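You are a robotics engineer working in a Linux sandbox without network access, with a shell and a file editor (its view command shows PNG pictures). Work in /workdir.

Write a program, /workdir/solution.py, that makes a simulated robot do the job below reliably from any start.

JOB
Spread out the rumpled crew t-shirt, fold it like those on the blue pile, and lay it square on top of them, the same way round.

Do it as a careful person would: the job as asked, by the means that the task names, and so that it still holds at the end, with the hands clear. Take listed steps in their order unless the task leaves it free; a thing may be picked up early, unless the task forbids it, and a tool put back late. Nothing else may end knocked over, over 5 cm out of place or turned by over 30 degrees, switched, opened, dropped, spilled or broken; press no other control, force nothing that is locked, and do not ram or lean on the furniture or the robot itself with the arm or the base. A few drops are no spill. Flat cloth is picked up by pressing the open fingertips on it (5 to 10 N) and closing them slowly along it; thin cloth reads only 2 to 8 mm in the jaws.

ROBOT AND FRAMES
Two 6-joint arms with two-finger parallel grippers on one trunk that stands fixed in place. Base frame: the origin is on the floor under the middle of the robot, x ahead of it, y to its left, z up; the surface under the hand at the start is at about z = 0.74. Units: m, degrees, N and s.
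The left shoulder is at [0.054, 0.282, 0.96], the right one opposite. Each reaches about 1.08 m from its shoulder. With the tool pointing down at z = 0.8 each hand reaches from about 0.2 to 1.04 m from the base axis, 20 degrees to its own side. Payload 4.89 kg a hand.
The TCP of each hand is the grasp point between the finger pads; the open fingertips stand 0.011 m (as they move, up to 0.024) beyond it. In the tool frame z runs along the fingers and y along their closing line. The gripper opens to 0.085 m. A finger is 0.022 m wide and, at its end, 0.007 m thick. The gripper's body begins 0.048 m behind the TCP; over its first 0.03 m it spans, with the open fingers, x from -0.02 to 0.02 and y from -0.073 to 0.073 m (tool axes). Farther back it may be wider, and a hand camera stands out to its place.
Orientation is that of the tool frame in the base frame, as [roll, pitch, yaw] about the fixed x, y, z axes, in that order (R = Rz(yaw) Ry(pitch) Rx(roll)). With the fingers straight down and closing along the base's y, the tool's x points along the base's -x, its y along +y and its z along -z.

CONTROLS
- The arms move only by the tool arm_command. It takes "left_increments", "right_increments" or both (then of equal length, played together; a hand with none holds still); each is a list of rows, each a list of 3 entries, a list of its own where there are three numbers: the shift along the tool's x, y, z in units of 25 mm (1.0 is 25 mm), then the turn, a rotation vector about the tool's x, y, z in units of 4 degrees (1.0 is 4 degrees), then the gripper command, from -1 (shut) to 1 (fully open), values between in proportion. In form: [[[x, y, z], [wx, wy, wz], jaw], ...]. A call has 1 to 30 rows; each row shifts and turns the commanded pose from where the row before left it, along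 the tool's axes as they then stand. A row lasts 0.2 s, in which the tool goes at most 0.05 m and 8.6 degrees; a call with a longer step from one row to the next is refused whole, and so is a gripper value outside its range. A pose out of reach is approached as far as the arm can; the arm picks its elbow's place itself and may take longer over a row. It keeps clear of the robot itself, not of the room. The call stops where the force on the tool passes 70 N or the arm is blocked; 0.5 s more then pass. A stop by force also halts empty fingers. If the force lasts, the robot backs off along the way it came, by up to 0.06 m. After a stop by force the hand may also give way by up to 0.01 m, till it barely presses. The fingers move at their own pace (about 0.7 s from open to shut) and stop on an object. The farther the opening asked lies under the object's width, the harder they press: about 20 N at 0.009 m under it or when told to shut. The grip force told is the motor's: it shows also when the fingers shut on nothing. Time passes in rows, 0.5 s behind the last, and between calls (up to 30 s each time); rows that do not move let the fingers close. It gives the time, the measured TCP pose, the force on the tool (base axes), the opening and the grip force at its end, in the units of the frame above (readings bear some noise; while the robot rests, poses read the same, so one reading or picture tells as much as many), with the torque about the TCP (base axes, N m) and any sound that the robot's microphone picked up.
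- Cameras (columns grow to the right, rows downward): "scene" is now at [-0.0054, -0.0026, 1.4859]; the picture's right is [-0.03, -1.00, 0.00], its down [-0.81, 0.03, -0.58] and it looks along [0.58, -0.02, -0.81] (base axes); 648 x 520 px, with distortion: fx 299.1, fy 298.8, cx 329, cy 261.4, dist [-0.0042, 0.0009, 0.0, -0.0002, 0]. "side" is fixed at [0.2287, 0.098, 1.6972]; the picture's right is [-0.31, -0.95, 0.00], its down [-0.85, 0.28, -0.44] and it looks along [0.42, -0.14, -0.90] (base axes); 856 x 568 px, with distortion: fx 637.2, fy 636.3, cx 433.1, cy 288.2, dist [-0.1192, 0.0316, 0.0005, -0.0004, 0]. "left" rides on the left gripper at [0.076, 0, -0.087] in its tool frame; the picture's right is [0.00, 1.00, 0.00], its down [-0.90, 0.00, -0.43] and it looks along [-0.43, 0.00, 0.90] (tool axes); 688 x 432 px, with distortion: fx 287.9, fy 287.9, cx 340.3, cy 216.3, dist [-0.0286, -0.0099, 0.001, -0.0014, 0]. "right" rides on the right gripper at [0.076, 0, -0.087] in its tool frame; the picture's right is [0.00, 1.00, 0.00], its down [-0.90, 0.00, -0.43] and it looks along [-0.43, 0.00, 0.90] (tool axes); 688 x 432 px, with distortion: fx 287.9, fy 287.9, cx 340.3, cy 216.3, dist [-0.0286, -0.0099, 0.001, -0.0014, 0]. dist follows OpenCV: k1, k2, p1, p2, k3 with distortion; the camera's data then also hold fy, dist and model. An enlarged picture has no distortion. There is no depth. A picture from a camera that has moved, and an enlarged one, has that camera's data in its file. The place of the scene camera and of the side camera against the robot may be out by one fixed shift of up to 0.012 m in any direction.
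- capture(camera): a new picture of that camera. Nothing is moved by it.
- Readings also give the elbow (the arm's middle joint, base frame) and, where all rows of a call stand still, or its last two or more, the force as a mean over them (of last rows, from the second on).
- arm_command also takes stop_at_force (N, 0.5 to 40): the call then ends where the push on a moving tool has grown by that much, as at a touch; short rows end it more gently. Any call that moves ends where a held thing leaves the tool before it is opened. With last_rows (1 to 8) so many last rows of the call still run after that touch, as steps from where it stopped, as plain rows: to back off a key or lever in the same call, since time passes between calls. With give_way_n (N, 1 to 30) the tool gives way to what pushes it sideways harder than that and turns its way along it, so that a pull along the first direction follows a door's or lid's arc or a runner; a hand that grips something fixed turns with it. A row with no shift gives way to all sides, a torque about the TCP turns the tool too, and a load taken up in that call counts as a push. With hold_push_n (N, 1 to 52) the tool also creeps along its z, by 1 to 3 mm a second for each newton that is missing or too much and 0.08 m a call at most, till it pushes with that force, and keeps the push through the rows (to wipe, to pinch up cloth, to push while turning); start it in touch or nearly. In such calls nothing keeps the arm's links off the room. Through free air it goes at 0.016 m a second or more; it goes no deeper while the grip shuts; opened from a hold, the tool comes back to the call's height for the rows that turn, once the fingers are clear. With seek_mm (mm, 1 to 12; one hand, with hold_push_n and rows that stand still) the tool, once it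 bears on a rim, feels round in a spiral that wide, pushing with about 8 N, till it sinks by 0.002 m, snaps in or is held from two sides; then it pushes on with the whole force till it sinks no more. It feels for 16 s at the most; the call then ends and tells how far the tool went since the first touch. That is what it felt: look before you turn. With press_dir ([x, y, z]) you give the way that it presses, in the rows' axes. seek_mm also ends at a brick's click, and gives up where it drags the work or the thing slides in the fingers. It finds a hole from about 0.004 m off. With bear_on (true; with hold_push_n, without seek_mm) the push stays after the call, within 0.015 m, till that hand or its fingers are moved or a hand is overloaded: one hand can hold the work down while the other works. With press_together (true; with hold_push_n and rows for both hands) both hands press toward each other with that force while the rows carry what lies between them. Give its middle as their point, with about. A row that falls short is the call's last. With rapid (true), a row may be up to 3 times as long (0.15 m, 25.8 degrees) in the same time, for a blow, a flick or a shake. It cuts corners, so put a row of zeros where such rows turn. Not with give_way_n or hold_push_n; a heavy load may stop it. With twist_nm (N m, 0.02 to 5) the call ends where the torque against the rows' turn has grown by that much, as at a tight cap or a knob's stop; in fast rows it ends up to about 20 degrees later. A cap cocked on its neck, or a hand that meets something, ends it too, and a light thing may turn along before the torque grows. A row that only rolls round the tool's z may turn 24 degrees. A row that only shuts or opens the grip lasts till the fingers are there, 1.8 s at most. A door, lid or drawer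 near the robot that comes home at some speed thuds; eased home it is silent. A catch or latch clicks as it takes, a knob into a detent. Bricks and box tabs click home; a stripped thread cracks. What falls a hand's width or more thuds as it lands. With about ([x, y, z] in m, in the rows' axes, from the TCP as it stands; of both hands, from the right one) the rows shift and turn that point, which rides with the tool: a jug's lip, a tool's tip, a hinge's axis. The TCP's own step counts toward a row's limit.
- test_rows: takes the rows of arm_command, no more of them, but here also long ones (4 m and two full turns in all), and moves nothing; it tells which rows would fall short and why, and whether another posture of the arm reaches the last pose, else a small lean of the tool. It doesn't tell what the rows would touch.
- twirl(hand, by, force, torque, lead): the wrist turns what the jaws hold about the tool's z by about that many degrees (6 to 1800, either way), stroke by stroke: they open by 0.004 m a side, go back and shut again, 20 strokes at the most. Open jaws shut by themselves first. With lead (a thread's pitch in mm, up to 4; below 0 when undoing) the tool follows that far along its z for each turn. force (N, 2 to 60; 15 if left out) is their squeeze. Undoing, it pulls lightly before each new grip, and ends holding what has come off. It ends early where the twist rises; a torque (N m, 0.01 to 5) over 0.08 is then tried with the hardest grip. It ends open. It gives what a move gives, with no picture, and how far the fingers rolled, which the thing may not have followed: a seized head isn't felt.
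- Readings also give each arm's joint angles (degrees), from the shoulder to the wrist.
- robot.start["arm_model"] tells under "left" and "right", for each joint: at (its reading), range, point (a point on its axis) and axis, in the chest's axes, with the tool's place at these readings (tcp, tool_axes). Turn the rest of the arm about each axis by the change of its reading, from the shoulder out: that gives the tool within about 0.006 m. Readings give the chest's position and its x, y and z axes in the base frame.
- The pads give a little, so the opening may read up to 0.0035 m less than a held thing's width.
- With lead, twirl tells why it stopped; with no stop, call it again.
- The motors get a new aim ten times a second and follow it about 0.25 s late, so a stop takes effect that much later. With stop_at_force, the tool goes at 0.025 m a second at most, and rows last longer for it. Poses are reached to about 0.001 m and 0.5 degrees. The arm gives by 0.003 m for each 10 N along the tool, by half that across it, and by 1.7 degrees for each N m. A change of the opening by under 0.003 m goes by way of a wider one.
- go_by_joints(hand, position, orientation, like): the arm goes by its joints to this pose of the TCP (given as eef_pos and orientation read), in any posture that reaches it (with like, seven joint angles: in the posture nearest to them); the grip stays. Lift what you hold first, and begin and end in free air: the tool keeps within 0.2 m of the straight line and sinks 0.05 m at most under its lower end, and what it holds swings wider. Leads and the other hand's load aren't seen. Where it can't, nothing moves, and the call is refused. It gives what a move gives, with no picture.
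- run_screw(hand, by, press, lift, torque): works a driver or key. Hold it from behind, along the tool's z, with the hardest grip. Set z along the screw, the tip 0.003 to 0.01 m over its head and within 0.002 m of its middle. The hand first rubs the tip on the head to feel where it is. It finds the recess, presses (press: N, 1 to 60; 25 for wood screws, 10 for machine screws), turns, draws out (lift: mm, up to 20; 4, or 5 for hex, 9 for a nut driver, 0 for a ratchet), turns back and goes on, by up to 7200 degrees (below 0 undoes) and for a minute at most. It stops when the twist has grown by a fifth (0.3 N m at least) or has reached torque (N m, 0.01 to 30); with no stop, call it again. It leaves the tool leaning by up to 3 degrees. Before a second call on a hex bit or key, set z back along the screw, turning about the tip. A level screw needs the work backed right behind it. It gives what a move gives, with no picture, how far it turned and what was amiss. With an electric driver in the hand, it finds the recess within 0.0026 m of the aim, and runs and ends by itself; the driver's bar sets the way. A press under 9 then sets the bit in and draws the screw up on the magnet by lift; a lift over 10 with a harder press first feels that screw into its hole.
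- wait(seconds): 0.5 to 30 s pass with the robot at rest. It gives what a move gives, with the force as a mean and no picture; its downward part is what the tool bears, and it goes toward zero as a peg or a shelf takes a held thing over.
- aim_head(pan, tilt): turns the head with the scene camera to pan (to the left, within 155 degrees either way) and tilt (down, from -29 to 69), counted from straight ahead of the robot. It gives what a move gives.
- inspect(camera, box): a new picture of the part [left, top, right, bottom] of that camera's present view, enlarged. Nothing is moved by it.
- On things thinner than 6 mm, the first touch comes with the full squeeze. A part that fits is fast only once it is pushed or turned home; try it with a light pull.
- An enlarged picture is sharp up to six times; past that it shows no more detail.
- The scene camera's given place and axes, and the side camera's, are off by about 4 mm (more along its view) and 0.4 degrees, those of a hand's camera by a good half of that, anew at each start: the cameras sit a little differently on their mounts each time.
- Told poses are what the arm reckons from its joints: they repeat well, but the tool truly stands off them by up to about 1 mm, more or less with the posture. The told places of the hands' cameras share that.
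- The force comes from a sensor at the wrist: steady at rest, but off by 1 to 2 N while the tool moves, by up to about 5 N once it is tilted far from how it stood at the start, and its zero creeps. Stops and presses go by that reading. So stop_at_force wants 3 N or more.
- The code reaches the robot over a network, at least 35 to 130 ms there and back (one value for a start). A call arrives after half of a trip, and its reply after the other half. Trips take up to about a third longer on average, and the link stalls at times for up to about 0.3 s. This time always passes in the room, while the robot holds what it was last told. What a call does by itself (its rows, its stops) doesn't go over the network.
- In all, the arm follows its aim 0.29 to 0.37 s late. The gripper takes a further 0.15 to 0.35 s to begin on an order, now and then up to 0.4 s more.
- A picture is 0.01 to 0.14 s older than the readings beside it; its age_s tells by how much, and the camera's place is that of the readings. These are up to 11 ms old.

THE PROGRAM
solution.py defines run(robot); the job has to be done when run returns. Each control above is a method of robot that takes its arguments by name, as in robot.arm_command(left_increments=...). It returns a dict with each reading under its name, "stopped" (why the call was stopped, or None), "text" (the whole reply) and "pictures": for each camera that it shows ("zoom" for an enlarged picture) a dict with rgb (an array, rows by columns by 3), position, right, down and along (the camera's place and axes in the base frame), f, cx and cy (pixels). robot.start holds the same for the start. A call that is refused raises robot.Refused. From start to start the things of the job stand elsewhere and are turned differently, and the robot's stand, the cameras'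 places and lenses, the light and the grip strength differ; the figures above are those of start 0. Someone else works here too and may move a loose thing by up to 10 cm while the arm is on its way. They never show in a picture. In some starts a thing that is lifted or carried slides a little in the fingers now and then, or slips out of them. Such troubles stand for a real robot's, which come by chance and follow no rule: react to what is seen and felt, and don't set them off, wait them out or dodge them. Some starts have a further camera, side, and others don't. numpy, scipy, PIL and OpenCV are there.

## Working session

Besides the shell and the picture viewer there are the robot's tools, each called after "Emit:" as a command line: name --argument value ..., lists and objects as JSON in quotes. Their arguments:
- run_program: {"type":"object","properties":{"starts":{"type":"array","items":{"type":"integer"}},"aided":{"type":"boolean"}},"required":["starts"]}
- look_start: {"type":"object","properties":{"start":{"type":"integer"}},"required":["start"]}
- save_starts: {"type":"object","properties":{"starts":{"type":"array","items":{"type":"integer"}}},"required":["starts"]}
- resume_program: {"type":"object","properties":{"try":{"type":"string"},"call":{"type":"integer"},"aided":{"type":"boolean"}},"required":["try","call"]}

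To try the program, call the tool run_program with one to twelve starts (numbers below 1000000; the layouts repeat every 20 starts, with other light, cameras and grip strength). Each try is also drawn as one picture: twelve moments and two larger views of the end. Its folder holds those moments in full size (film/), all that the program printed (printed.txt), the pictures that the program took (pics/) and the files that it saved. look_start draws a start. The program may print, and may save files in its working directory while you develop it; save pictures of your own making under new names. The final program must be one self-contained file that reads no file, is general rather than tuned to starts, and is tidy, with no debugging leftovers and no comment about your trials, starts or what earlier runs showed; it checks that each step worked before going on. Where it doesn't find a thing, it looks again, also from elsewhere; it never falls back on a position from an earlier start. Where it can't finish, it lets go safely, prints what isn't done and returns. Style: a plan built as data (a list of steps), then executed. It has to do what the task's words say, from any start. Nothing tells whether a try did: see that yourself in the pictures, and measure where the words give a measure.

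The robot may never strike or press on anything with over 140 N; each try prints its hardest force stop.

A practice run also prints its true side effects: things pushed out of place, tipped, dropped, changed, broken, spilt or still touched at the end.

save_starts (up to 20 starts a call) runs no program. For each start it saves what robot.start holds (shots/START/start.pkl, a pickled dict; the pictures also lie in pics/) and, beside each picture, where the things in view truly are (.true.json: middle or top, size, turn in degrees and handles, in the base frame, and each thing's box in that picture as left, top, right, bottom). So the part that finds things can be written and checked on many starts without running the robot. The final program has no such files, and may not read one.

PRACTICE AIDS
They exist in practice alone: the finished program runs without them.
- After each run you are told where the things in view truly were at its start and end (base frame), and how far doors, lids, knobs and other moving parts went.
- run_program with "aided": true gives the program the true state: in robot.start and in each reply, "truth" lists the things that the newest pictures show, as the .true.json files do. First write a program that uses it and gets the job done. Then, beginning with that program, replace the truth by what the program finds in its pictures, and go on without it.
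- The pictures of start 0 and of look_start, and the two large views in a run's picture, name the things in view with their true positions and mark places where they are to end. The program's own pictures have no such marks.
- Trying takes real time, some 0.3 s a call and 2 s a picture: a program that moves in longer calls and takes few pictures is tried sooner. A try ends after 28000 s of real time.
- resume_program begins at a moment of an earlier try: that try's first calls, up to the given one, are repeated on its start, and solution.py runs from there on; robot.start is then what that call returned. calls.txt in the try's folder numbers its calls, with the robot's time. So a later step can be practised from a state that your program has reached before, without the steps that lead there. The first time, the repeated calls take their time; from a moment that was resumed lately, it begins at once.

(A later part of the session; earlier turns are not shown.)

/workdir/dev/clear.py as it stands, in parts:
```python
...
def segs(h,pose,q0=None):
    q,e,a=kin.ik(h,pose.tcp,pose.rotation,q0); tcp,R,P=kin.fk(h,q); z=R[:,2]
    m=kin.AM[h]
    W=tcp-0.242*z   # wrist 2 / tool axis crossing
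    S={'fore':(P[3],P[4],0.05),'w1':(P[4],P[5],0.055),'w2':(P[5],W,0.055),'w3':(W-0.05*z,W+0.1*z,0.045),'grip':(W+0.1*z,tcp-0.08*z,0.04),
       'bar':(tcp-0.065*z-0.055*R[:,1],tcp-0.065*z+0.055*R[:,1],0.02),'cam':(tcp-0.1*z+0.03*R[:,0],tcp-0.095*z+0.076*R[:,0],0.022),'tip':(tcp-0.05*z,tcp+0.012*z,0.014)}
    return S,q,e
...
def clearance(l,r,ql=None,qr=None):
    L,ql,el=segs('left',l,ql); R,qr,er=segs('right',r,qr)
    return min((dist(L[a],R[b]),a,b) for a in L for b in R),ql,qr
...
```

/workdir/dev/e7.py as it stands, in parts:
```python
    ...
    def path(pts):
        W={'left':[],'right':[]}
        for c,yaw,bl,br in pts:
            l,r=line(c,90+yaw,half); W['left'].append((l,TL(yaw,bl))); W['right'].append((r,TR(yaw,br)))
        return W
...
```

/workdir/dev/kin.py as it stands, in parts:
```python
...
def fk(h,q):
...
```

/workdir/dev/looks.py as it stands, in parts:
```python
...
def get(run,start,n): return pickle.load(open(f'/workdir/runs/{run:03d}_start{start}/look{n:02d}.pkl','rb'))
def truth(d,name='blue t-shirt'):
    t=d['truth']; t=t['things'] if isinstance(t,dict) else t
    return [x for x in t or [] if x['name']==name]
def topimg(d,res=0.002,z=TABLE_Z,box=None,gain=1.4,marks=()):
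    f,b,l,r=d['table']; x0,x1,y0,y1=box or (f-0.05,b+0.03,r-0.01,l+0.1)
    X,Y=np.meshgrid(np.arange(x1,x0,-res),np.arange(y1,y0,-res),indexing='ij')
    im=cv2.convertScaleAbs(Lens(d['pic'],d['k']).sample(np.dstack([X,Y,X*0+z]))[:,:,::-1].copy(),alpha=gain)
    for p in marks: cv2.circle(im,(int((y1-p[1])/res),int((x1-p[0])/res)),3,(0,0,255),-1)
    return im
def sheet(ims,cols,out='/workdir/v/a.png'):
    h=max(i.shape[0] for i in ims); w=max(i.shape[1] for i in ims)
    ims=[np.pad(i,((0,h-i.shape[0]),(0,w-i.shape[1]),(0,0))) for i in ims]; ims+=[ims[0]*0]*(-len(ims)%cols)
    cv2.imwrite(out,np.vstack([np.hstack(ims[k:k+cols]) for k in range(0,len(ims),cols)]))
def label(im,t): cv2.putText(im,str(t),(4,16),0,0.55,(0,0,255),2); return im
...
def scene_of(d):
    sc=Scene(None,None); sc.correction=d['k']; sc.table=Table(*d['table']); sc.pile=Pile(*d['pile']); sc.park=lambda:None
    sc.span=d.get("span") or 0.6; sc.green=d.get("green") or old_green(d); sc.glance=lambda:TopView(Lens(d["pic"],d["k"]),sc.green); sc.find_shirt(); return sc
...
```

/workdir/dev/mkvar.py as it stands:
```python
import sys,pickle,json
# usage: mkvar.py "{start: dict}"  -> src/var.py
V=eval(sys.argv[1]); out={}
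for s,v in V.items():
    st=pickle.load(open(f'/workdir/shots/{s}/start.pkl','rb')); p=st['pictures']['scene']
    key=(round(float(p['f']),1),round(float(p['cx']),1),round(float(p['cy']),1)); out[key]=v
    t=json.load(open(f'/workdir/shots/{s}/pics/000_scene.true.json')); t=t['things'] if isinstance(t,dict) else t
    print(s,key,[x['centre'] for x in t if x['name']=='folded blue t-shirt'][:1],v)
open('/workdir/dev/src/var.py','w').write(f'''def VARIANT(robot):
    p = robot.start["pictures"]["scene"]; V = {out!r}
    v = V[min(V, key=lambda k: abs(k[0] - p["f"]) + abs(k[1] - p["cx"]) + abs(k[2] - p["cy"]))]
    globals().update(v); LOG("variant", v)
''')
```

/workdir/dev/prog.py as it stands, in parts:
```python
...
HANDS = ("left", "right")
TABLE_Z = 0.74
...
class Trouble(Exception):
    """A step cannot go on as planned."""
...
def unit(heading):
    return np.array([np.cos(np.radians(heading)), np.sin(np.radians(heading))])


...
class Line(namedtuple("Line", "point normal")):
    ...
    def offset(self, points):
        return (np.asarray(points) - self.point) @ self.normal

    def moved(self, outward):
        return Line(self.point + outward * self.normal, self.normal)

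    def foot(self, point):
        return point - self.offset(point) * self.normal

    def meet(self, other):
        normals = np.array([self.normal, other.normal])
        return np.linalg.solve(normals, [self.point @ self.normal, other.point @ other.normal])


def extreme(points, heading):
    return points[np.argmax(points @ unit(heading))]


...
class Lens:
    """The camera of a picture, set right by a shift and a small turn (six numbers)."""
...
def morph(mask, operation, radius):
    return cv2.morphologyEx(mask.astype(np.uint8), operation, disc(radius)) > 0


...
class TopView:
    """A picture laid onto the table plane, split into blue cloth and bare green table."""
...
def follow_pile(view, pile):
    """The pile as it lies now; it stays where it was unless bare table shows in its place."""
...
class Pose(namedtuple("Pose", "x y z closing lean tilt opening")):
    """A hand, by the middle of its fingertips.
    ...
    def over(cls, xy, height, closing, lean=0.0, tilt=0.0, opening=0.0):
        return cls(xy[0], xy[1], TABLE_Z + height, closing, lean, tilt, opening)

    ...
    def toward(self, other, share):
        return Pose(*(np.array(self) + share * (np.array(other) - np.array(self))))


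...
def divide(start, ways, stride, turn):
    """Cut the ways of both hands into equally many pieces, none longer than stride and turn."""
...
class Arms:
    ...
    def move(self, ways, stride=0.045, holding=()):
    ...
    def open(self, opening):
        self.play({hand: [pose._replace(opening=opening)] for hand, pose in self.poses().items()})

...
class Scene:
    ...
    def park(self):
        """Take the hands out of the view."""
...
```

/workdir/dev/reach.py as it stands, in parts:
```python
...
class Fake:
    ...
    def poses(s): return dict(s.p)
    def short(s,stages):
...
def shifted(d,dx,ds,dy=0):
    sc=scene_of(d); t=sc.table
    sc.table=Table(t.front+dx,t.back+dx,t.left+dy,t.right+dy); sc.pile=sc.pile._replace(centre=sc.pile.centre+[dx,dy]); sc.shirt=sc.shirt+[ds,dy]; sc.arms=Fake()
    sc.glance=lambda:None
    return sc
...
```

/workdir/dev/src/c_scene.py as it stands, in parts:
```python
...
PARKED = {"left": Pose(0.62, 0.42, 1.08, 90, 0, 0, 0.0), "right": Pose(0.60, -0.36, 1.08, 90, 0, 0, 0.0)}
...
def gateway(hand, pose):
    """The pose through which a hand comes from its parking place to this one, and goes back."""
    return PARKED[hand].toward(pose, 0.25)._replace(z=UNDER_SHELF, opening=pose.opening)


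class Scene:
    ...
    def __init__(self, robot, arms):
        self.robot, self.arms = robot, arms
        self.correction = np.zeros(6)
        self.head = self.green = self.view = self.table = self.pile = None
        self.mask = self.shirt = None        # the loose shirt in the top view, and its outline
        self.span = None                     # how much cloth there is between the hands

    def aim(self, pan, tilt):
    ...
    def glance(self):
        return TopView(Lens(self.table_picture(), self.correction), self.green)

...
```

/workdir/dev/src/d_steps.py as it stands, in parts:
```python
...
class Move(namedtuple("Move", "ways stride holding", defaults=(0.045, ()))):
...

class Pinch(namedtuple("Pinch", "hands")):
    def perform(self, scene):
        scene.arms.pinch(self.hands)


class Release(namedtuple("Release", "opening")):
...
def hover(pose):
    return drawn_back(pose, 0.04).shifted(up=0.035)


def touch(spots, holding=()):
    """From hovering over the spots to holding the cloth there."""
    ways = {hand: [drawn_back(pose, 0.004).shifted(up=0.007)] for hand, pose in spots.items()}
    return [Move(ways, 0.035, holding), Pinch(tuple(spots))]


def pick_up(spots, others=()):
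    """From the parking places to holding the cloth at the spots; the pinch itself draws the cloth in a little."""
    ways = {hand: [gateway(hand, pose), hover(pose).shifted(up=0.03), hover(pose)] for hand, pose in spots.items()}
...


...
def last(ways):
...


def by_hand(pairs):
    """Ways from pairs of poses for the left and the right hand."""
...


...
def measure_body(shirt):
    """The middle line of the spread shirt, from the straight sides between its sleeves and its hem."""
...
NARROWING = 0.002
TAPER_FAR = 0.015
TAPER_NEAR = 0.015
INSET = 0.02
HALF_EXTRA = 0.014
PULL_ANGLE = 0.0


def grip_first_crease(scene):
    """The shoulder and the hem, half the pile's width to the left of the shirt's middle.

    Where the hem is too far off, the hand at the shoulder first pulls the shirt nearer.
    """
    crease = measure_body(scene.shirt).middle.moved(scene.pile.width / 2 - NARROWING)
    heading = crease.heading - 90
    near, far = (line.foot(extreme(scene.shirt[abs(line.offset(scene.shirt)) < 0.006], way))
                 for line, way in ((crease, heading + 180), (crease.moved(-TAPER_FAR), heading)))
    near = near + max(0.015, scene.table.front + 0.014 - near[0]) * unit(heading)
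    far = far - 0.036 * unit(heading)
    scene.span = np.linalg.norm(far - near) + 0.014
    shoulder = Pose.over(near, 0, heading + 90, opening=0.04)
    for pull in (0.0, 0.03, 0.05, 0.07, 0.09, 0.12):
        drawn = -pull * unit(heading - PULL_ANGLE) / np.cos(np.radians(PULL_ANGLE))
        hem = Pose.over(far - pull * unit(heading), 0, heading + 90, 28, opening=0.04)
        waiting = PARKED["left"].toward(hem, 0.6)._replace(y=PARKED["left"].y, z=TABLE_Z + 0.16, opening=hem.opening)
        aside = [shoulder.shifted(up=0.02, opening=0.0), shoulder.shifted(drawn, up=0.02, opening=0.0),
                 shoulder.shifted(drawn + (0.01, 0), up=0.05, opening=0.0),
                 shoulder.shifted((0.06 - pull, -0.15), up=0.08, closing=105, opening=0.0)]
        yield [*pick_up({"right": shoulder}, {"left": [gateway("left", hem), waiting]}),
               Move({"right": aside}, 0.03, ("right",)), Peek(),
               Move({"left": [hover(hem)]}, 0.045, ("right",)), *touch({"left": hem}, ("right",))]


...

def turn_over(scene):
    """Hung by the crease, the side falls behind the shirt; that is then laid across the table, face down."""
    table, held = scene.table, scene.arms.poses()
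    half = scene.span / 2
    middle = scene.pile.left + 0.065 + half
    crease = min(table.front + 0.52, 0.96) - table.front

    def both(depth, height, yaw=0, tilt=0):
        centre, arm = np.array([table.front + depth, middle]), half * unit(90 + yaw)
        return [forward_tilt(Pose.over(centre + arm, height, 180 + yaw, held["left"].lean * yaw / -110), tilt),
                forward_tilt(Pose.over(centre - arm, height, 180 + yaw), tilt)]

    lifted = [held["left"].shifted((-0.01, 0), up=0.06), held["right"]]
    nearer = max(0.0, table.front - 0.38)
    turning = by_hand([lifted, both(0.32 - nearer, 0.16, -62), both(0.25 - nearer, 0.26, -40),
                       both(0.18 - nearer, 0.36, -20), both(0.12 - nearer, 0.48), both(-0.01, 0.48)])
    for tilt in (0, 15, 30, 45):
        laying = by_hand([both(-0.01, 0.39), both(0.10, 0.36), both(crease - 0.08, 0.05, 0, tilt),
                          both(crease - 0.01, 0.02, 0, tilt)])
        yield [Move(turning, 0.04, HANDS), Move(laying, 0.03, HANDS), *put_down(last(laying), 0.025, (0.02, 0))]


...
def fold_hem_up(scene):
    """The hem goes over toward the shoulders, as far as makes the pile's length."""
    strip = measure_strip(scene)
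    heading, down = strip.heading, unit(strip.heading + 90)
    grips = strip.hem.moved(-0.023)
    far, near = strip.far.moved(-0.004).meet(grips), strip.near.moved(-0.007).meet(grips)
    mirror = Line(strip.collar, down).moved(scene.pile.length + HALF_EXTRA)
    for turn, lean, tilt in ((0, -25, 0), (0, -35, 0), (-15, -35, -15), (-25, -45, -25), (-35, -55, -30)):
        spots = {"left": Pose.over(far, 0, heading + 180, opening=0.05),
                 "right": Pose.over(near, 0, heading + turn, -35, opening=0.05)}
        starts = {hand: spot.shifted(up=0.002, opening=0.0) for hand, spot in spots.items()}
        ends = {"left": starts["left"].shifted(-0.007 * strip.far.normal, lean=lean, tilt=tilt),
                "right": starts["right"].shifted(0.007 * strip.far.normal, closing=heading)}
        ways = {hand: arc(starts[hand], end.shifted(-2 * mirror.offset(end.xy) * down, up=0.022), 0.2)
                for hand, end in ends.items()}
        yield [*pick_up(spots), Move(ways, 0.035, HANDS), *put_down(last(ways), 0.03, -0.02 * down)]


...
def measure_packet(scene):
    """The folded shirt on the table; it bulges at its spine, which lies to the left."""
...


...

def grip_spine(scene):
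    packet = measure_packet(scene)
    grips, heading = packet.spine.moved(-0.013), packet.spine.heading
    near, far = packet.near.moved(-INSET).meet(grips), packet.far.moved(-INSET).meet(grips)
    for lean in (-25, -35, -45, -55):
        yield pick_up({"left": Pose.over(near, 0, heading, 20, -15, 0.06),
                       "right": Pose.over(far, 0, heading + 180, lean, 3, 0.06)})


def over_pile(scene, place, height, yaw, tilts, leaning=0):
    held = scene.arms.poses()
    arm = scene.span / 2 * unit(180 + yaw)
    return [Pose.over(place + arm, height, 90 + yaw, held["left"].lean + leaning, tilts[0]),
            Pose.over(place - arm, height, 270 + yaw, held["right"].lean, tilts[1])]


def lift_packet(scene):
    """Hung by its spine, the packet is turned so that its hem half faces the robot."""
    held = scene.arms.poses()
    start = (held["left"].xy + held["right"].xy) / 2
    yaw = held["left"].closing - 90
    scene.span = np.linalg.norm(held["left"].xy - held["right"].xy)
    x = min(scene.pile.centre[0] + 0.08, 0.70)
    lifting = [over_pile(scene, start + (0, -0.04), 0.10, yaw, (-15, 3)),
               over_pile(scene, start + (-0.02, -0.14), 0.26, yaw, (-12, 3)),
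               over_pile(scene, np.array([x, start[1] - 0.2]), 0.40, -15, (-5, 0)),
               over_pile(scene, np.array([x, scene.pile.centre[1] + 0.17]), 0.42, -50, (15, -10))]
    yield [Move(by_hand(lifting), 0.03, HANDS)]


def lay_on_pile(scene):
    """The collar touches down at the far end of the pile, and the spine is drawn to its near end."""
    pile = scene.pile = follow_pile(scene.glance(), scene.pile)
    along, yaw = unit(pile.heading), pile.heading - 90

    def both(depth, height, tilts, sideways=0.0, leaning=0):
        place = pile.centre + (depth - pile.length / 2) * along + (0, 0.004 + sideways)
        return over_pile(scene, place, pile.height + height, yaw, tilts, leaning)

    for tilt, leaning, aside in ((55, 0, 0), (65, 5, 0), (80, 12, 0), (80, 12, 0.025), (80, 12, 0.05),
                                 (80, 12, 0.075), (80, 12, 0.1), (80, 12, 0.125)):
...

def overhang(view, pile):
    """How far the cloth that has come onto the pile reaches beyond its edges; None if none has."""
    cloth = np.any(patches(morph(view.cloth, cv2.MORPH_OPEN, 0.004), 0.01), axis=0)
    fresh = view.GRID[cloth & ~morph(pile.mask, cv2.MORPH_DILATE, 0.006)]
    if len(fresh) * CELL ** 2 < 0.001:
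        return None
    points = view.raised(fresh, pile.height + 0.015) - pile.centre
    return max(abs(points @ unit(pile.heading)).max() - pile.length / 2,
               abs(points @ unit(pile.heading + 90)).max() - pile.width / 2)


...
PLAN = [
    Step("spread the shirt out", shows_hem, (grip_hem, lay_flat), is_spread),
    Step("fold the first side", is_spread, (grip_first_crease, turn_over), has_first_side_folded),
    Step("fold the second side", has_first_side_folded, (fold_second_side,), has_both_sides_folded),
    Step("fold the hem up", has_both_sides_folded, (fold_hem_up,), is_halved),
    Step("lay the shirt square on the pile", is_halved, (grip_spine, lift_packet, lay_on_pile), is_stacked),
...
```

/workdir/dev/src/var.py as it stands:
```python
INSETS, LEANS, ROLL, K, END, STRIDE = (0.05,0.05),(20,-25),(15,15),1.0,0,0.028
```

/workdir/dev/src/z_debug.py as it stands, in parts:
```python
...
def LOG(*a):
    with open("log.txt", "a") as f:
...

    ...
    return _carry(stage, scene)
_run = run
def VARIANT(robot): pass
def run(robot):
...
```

View /workdir/v/a.png

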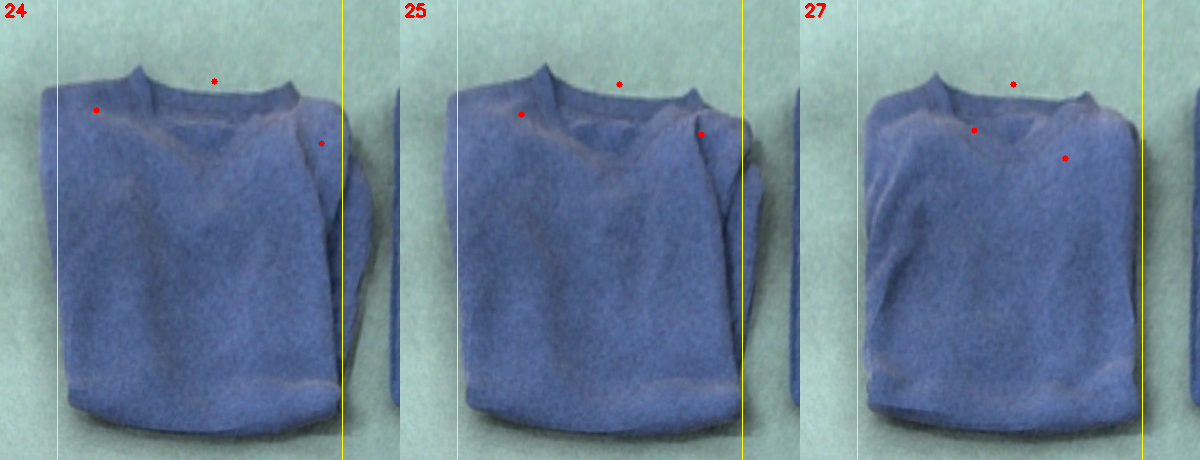

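```bash
cd /workdir/dev; python - <<'E'
from looks import *
ims=[]
for s,ns in ((23,(4,7,8,11)),(63,(4,7,8)),(20,(7,))):
    for n in ns:
        d=get(19,s,n); f=d['table'][0]; l=d['table'][2]
        t=truth(d)[0]
        ims.append(label(topimg(d,0.0023,0.745,(f-0.03,f+0.72,l-0.68,l+0.12),1.7,marks=t['own_corners']+[t['neck']]),f'{s}:{n}'))
        if n in (4,7): print(s,n,t['own_corners'][:2])
sheet(ims,4)
E
```

```text
23 4 [[1.124, -0.144, 0.742], [1.108, 0.303, 0.741]]
23 7 [[1.094, -0.127, 0.742], [1.06, 0.319, 0.741]]
63 4 [[1.126, -0.142, 0.742], [1.104, 0.299, 0.742]]
63 7 [[1.082, -0.133, 0.742], [1.075, 0.326, 0.742]]
20 7 [[0.976, -0.136, 0.742], [0.963, 0.304, 0.741]]
```

View /workdir/v/a.png

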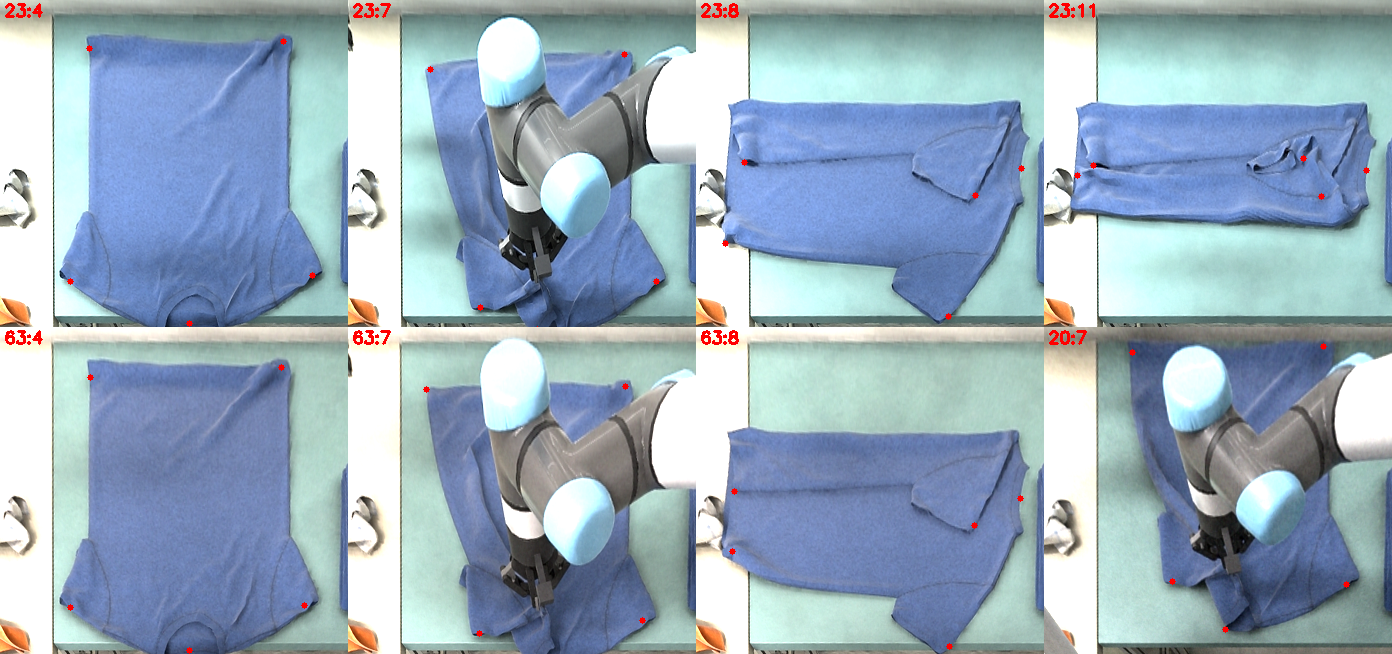

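```bash
cd /workdir/dev; cp -r src src_027; python - <<'E'
p='src/d_steps.py'; s=open(p).read()
s=s.replace('''class Pinch(namedtuple''','''class Foresee(Move):
    """A move of the next stage, which has to be in reach too."""

    def perform(self, scene):
        pass


class Pinch(namedtuple''')
s=s.replace("PULL_ANGLE = 0.0\n","ROLL = 15\n").replace("INSET = 0.02\n","INSET = 0.05\n")
old=s[s.index("def grip_first_crease(scene):"):s.index("def turn_over(scene):")]
new='''def first_crease(scene):
    """Its ends at the shoulder and the hem, half the pile's width left of the shirt's middle, and its heading."""
    crease = measure_body(scene.shirt).middle.moved(scene.pile.width / 2 - NARROWING)
    heading = crease.heading - 90
    near, far = (line.foot(extreme(scene.shirt[abs(line.offset(scene.shirt)) < 0.006], way))
                 for line, way in ((crease, heading + 180), (crease.moved(-TAPER_FAR), heading)))
    near = near + max(0.015, scene.table.front + 0.014 - near[0]) * unit(heading)
    return near, far - 0.036 * unit(heading), heading


def grip_shoulder(scene):
    """The right hand takes the shoulder aside; where the hem is too far off, it first pulls the shirt nearer."""
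    near, far, heading = first_crease(scene)
    scene.span = np.linalg.norm(far - near) + 0.014
    shoulder = Pose.over(near, 0, heading + 90, opening=0.04)
    holding = shoulder._replace(opening=0.0)
    for pull in (0.0, 0.03, 0.05, 0.07, 0.09, 0.12):
        drawn = -pull * unit(heading)
        hem = Pose.over(far + drawn, 0, heading + 90, 28, opening=0.04)
        waiting = PARKED["left"].toward(hem, 0.6)._replace(y=PARKED["left"].y, z=TABLE_Z + 0.16, opening=hem.opening)
        aside = [holding.shifted(up=0.02), holding.shifted(drawn, up=0.02), holding.shifted(drawn + (0.01, 0), up=0.05),
                 holding.shifted((0.06 - pull, -0.15), up=0.08, closing=105)]
        yield [*pick_up({"right": shoulder}, {"left": [gateway("left", hem), waiting]}),
               Move({"right": aside}, 0.03, ("right",)), Foresee({"left": [hover(hem), hem]})]


def grip_crease_at_hem(scene):
    """The end of the crease has moved as the hem's left corner has."""
    _, far, heading = first_crease(scene)
    view, corner = scene.glance(), extreme(scene.shirt, heading + 45)
    cloth = view.GRID[morph(view.cloth, cv2.MORPH_OPEN, 0.004)]
    cloth = cloth[np.linalg.norm(cloth - corner, axis=1) < 0.2]
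    if not len(cloth):
        raise Trouble("the hem's corner is not to be seen")
    for lean in (28, 35, 45):
        hem = Pose.over(far + extreme(cloth, heading + 45) - corner, 0, heading + 90, lean, opening=0.04)
        yield [Move({"left": [hover(hem)]}, 0.045, ("right",)), *touch({"left": hem}, ("right",))]


'''
s=s.replace(old,new).replace("(grip_first_crease, turn_over)","(grip_shoulder, grip_crease_at_hem, turn_over)")
s=s.replace('''    for turn, lean, tilt in ((0, -25, 0), (0, -35, 0), (-15, -35, -15), (-25, -45, -25), (-35, -55, -30)):
''','''    for turn, slant, lean, tilt in ((0, -35, -25, 0), (0, -35, -35, 0), (-15, -35, -35, -15), (-25, -35, -45, -25),
                                    (-25, -45, -45, -25), (-30, -55, -55, -30)):
''').replace('heading + turn, -35, opening=0.05)}','heading + turn, slant, opening=0.05)}')
old=s[s.index("def grip_spine(scene):"):s.index("def overhang(view, pile):")]
new='''def grip_spine(scene):
    """The hands grip well inside the corners, so that they hold the folded sides shut as well."""
    packet = measure_packet(scene)
    grips, heading = packet.spine.moved(-0.013), packet.spine.heading
    near, far = packet.near.moved(-INSET).meet(grips), packet.far.moved(-INSET).meet(grips)
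    for lean in (30, 35, 45, 55):
        yield pick_up({"left": Pose.over(near, 0, heading, lean - 5, -15, 0.06),
                       "right": Pose.over(far, 0, heading + 180, -lean, 3, 0.06)})


def holding_spine(scene, place, height, yaw, tilts, roll=1.0):
    """Both hands; rolled toward each other, they keep the hanging sides from swinging open."""
    arm = scene.span / 2 * unit(180 + yaw)
    return [Pose.over(place + arm, height, 90 + yaw, scene.leans[0] + roll * ROLL, tilts[0]),
            Pose.over(place - arm, height, 270 + yaw, scene.leans[1] + roll * ROLL, tilts[1])]


def lift_packet(scene):
    """Hung by its spine, the packet is turned so that its hem half faces the robot."""
    left, right = scene.arms.poses().values()
    start, yaw = (left.xy + right.xy) / 2, left.closing - 90
    scene.span, scene.leans = np.linalg.norm(left.xy - right.xy), (left.lean, right.lean)
    x = min(scene.pile.centre[0] + 0.08, 0.70)
    lifting = [holding_spine(scene, start + (0, -0.04), 0.10, yaw, (-15, 3), 0.5),
               holding_spine(scene, start + (-0.02, -0.14), 0.26, yaw, (-12, 3)),
               holding_spine(scene, np.array([x, start[1] - 0.2]), 0.40, -15, (-5, 0)),
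               holding_spine(scene, np.array([x, scene.pile.centre[1] + 0.17]), 0.42, -50, (15, -10))]
    yield [Move(by_hand(lifting), 0.03, HANDS)]


def lay_on_pile(scene):
    """The collar touches down at the far end of the pile, and the spine is drawn to its near end."""
    pile = scene.pile = follow_pile(scene.glance(), scene.pile)
    along, yaw = unit(pile.heading), pile.heading - 90

    def both(depth, height, tilts, sideways=0.0, roll=1.0):
        place = pile.centre + (depth - pile.length / 2) * along + (0, 0.002 + sideways)
        return holding_spine(scene, place, pile.height + height, yaw, tilts, roll)

    for tilt, aside in ((45, 0), (55, 0), (65, 0), (80, 0), (80, 0.025), (80, 0.05), (80, 0.075), (80, 0.1), (80, 0.125)):
        ways = by_hand([both(0.27, 0.38, (tilt - 10, -25), 0.04 + aside),
                        both(0.37, 0.365, (tilt, -30), aside),
                        both(0.37, 0.325, (tilt, -30), aside),
                        both(0.342, 0.27, (tilt - 5, -30), 0.5 * aside),
                        both(0.28, 0.215, (tilt - 12, -25)),
                        both(0.085, 0.045, (30, -10), roll=0),
                        both(0.033, 0.03, (20, 3), roll=0)])
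        ends = last(ways)
        leave = {"left": [ends["left"].shifted(-0.02 * along, up=up, opening=0.035) for up in (0.02, 0.1)],
                 "right": [ends["right"].shifted(-0.015 * along, up=up, tilt=10, opening=0.035) for up in (0.02, 0.1)]}
        yield [Move(ways, 0.025, HANDS), Release(0.035), Move(leave, 0.04)]


'''
s=s.replace(old,new)
open(p,'w').write(s)
p='src/c_scene.py'; s=open(p).read()
s=s.replace("        self.span = None                     # how much cloth there is between the hands\n","        self.span = self.leans = None        # of the hands, as they took up the cloth\n")
open(p,'w').write(s)
E
./build.sh z_debug.py; cat > reach2.py <<'E'
import sys; sys.path.insert(0,'/workdir/dev')
from reach import *
import clear, kin, prog
def gaps(sc,acts,now):
    wall=(9,); mut=(9,); ql=qr=None
    for a in acts:
        if not isinstance(a,Move): continue
        pcs=divide(now,{h:a.ways.get(h,[now[h]]) for h in HANDS},0.12,25)
        for l,r in zip(pcs['left'],pcs['right']):
            c,ql,qr=clear.clearance(l,r,ql,qr); S,_,_=clear.segs('right',r,qr); P=kin.fk('right',qr)[2]; S['elbow']=(P[3],P[3],0.06)
            mut=min(mut,(round(c[0],3),c[1],c[2],np.round(r[:3],2).tolist()))
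            wall=min(wall,*[(round(min(v[0][1],v[1][1])-v[2]-sc.table.right,3),k,np.round(r[:3],2).tolist()) for k,v in S.items()])
        now={h:pcs[h][-1] for h in HANDS}
    return wall,mut
def trial2(sc,stage):
    for i,acts in enumerate(stage(sc)):
        w,now,q=sc.arms.short([a.ways for a in acts if isinstance(a,Move)])
        if max(v[0] for v in w.values())<0.002:
            print('  ',stage.__name__,'option',i,*gaps(sc,acts,dict(sc.arms.p))); sc.arms.p=now; return True
    print('  ',stage.__name__,'FAILS',*[f'{h[0]} {v[0]:.3f} {np.array(v[1][:6]).round(2)}' for h,v in w.items() if v[0]>0.002]); return False
if __name__=='__main__':
  for dx,dy in [tuple(map(float,a.split(','))) for a in sys.argv[1:]]:
    print('stand',dx,dy)
    for step,d in ((PLAN[3],get(19,20,11)),(PLAN[4],get(19,20,14))):
        prog.follow_pile=prog_follow; sc=shifted(d,dx,min(dx,0.14),dy); prog.follow_pile=lambda v,p:p
        for st in step.stages:
            if not trial2(sc,st): break
E
python reach2.py 0,0 0.05,-0.05 0.1,0 0.2,0 0.2,-0.05
python - <<'E'
import sys; sys.path.insert(0,'/workdir/dev')
from looks import *
for s in (20,21,22,23,25,27,29,30,33,34,63):
    sc=scene_of(get(19,s,4)); d=get(19,s,7); sc.glance=lambda:TopView(Lens(d['pic'],d['k']),sc.green)
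    a=next(grip_crease_at_hem(sc))[0].ways['left'][0]; _,far,h=first_crease(sc)
    print(s,a.xy-hover(Pose.over(far,0,h+90,28)).xy)
E
```

```text
stand 0.0 0.0
   fold_hem_up option 0 (np.float64(0.106), 'w1', [0.59, -0.16, 0.78]) (np.float64(0.071), 'w1', 'w2', [0.59, 0.41, 0.75])
   grip_spine option 0 (np.float64(0.114), 'w1', [0.62, -0.31, 1.03]) (np.float64(-0.01), 'w3', 'w1', [0.76, 0.07, 0.75])
   lift_packet option 0 (np.float64(0.121), 'elbow', [0.66, -0.31, 1.16]) (np.float64(0.022), 'w3', 'w1', [0.76, 0.03, 0.84])
   lay_on_pile option 0 (np.float64(0.01), 'w1', [0.72, -0.5, 1.1]) (np.float64(0.007), 'w3', 'w1', [0.38, -0.5, 0.81])
stand 0.05 -0.05
   fold_hem_up option 1 (np.float64(0.117), 'w1', [0.64, -0.21, 0.78]) (np.float64(0.073), 'bar', 'bar', [0.64, 0.34, 0.79])
   grip_spine option 0 (np.float64(0.158), 'w1', [0.63, -0.31, 1.03]) (np.float64(-0.019), 'w3', 'w1', [0.81, 0.02, 0.75])
   lift_packet option 0 (np.float64(0.135), 'w1', [0.71, -0.36, 1.16]) (np.float64(0.015), 'w3', 'w1', [0.81, -0.02, 0.84])
   lay_on_pile option 1 (np.float64(0.018), 'w1', [0.77, -0.55, 1.1]) (np.float64(-0.006), 'w3', 'w1', [0.43, -0.54, 0.81])
stand 0.1 0.0
   fold_hem_up option 2 (np.float64(0.106), 'w1', [0.69, -0.16, 0.78]) (np.float64(0.073), 'w1', 'cam', [0.69, 0.2, 0.94])
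   grip_spine option 0 (np.float64(0.113), 'w1', [0.63, -0.31, 1.03]) (np.float64(-0.017), 'w3', 'w1', [0.85, 0.07, 0.75])
   lift_packet option 0 (np.float64(0.121), 'elbow', [0.75, -0.31, 1.16]) (np.float64(0.016), 'w3', 'w1', [0.85, 0.03, 0.84])
   lay_on_pile option 1 (np.float64(0.007), 'w1', [0.82, -0.5, 1.1]) (np.float64(0.01), 'w3', 'w1', [0.48, -0.49, 0.81])
stand 0.2 0.0
   fold_hem_up option 4 (np.float64(0.076), 'w1', [0.73, -0.16, 0.78]) (np.float64(0.082), 'w1', 'cam', [0.73, 0.25, 0.92])
   grip_spine option 0 (np.float64(0.113), 'w1', [0.64, -0.31, 1.03]) (np.float64(-0.02), 'w3', 'w1', [0.89, 0.07, 0.75])
   lift_packet option 0 (np.float64(0.122), 'elbow', [0.75, -0.31, 1.16]) (np.float64(0.013), 'w3', 'w1', [0.89, 0.03, 0.84])
   lay_on_pile option 7 (np.float64(0.008), 'w1', [0.83, -0.49, 0.99]) (np.float64(0.012), 'w3', 'w2', [0.58, -0.49, 0.81])
stand 0.2 -0.05
   fold_hem_up option 3 (np.float64(0.115), 'w1', [0.73, -0.21, 0.78]) (np.float64(0.066), 'w1', 'cam', [0.73, 0.15, 0.94])
   grip_spine option 0 (np.float64(0.158), 'w1', [0.64, -0.31, 1.03]) (np.float64(-0.024), 'w3', 'w1', [0.89, 0.02, 0.75])
   lift_packet option 0 (np.float64(0.136), 'w1', [0.75, -0.36, 1.16]) (np.float64(0.009), 'w3', 'w1', [0.89, -0.02, 0.84])
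   lay_on_pile FAILS l 0.013 [ 0.89 -0.33  1.05 -0.62 40.   75.  ]
20 [-0.002  0.008]
21 [-0.002  0.006]
22 [-0.008  0.002]
23 [-0.066  0.016]
25 [-0.014  0.002]
27 [-0.004  0.002]
29 [-0.006  0.002]
30 [-0.004  0.002]
33 [-0.004  0.002]
34 [-0.002  0.002]
63 [-0.068  0.02 ]
```

```bash
cd /workdir/dev; python - <<'E'
p='src/d_steps.py'; s=open(p).read()
s=s.replace('''    for lean in (30, 35, 45, 55):
        yield pick_up({"left": Pose.over(near, 0, heading, lean - 5, -15, 0.06),
                       "right": Pose.over(far, 0, heading + 180, -lean, 3, 0.06)})''','''    for left, right in ((33, -33), (40, -33), (45, -45), (55, -55)):
        yield pick_up({"left": Pose.over(near, 0, heading, left, -15, 0.06),
                       "right": Pose.over(far, 0, heading + 180, right, 3, 0.06)})''')
open(p,'w').write(s)
p='src/z_debug.py'; s=open(p).read()
s=s.replace('''_run = run
''','''_stacked = is_stacked
def is_stacked(scene):
    ok = _stacked(scene); c = scene.pile.centre
    try:
        scene.arms.move({"right": [Pose.over(c + (0, -0.11), 0.26, 180, -25)]})
        pic = scene.robot.capture(camera="right")["pictures"]["right"]
        pickle.dump(dict(pic=pic, truth=scene.robot.truth, pile=tuple(scene.pile)), open("final.pkl", "wb"))
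        scene.park()
    except Trouble as e: LOG("final look", e)
    return ok
PLAN[-1] = PLAN[-1]._replace(is_done=is_stacked)
_run = run
''')
open(p,'w').write(s)
E
python mkvar.py "{**{s:dict(NARROWING=-0.004) for s in (100,102,103,110)}, **{s:dict(NARROWING=-0.002,TAPER_FAR=0.012,TAPER_NEAR=0.004) for s in (101,107,113,123)}, **{s:dict(NARROWING=-0.002,ROLL=10) for s in (104,105,115,128)}}" | cut -c1-100; ./build.sh z_debug.py var.py; python reach2.py 0,0 0.1,0 0.2,0 | grep -v hem_up
```

```text
100 (315.9, 329.0, 261.4) [[0.532, -0.419, 0.769]] {'NARROWING': -0.004}
102 (320.9, 329.0, 261.4) [[0.582, -0.469, 0.769]] {'NARROWING': -0.004}
103 (280.4, 329.0, 261.4) [[0.732, -0.419, 0.769]] {'NARROWING': -0.004}
110 (278.7, 329.0, 261.4) [[0.532, -0.419, 0.769]] {'NARROWING': -0.004}
101 (296.9, 329.0, 261.4) [[0.532, -0.419, 0.769]] {'NARROWING': -0.002, 'TAPER_FAR': 0.012, 'TAPER_
107 (306.0, 329.0, 261.4) [[0.632, -0.419, 0.769]] {'NARROWING': -0.002, 'TAPER_FAR': 0.012, 'TAPER_
113 (259.6, 329.0, 261.4) [[0.532, -0.469, 0.769]] {'NARROWING': -0.002, 'TAPER_FAR': 0.012, 'TAPER_
123 (338.7, 329.0, 261.4) [[0.732, -0.419, 0.769]] {'NARROWING': -0.002, 'TAPER_FAR': 0.012, 'TAPER_
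104 (298.9, 329.0, 261.4) [[0.532, -0.419, 0.769]] {'NARROWING': -0.002, 'ROLL': 10}
105 (261.8, 329.0, 261.4) [[0.532, -0.419, 0.769]] {'NARROWING': -0.002, 'ROLL': 10}
115 (321.8, 329.0, 261.4) [[0.582, -0.419, 0.769]] {'NARROWING': -0.002, 'ROLL': 10}
128 (320.0, 329.0, 261.4) [[0.632, -0.419, 0.769]] {'NARROWING': -0.002, 'ROLL': 10}
stand 0.0 0.0
   grip_spine option 0 (np.float64(0.114), 'w1', [0.62, -0.31, 1.03]) (np.float64(-0.009), 'w3', 'w1', [0.76, 0.07, 0.75])
   lift_packet option 0 (np.float64(0.122), 'elbow', [0.66, -0.31, 1.16]) (np.float64(0.028), 'w3', 'w1', [0.76, 0.03, 0.84])
   lay_on_pile option 0 (np.float64(0.02), 'w1', [0.72, -0.5, 1.1]) (np.float64(0.025), 'w3', 'w2', [0.38, -0.5, 0.81])
stand 0.1 0.0
   grip_spine option 0 (np.float64(0.114), 'w1', [0.63, -0.31, 1.03]) (np.float64(-0.016), 'w3', 'w2', [0.85, 0.07, 0.75])
   lift_packet option 0 (np.float64(0.123), 'elbow', [0.75, -0.31, 1.16]) (np.float64(0.021), 'w3', 'w1', [0.85, 0.03, 0.84])
   lay_on_pile option 0 (np.float64(0.018), 'w1', [0.82, -0.5, 1.1]) (np.float64(0.028), 'w3', 'w2', [0.48, -0.49, 0.81])
stand 0.2 0.0
   grip_spine option 0 (np.float64(0.114), 'w1', [0.64, -0.31, 1.03]) (np.float64(-0.019), 'w3', 'w1', [0.89, 0.07, 0.75])
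   lift_packet option 0 (np.float64(0.124), 'elbow', [0.75, -0.31, 1.16]) (np.float64(0.018), 'w3', 'w1', [0.89, 0.03, 0.84])
   lay_on_pile option 7 (np.float64(0.019), 'w1', [0.83, -0.5, 0.99]) (np.float64(0.028), 'w3', 'w2', [0.63, -0.49, 0.82])
```

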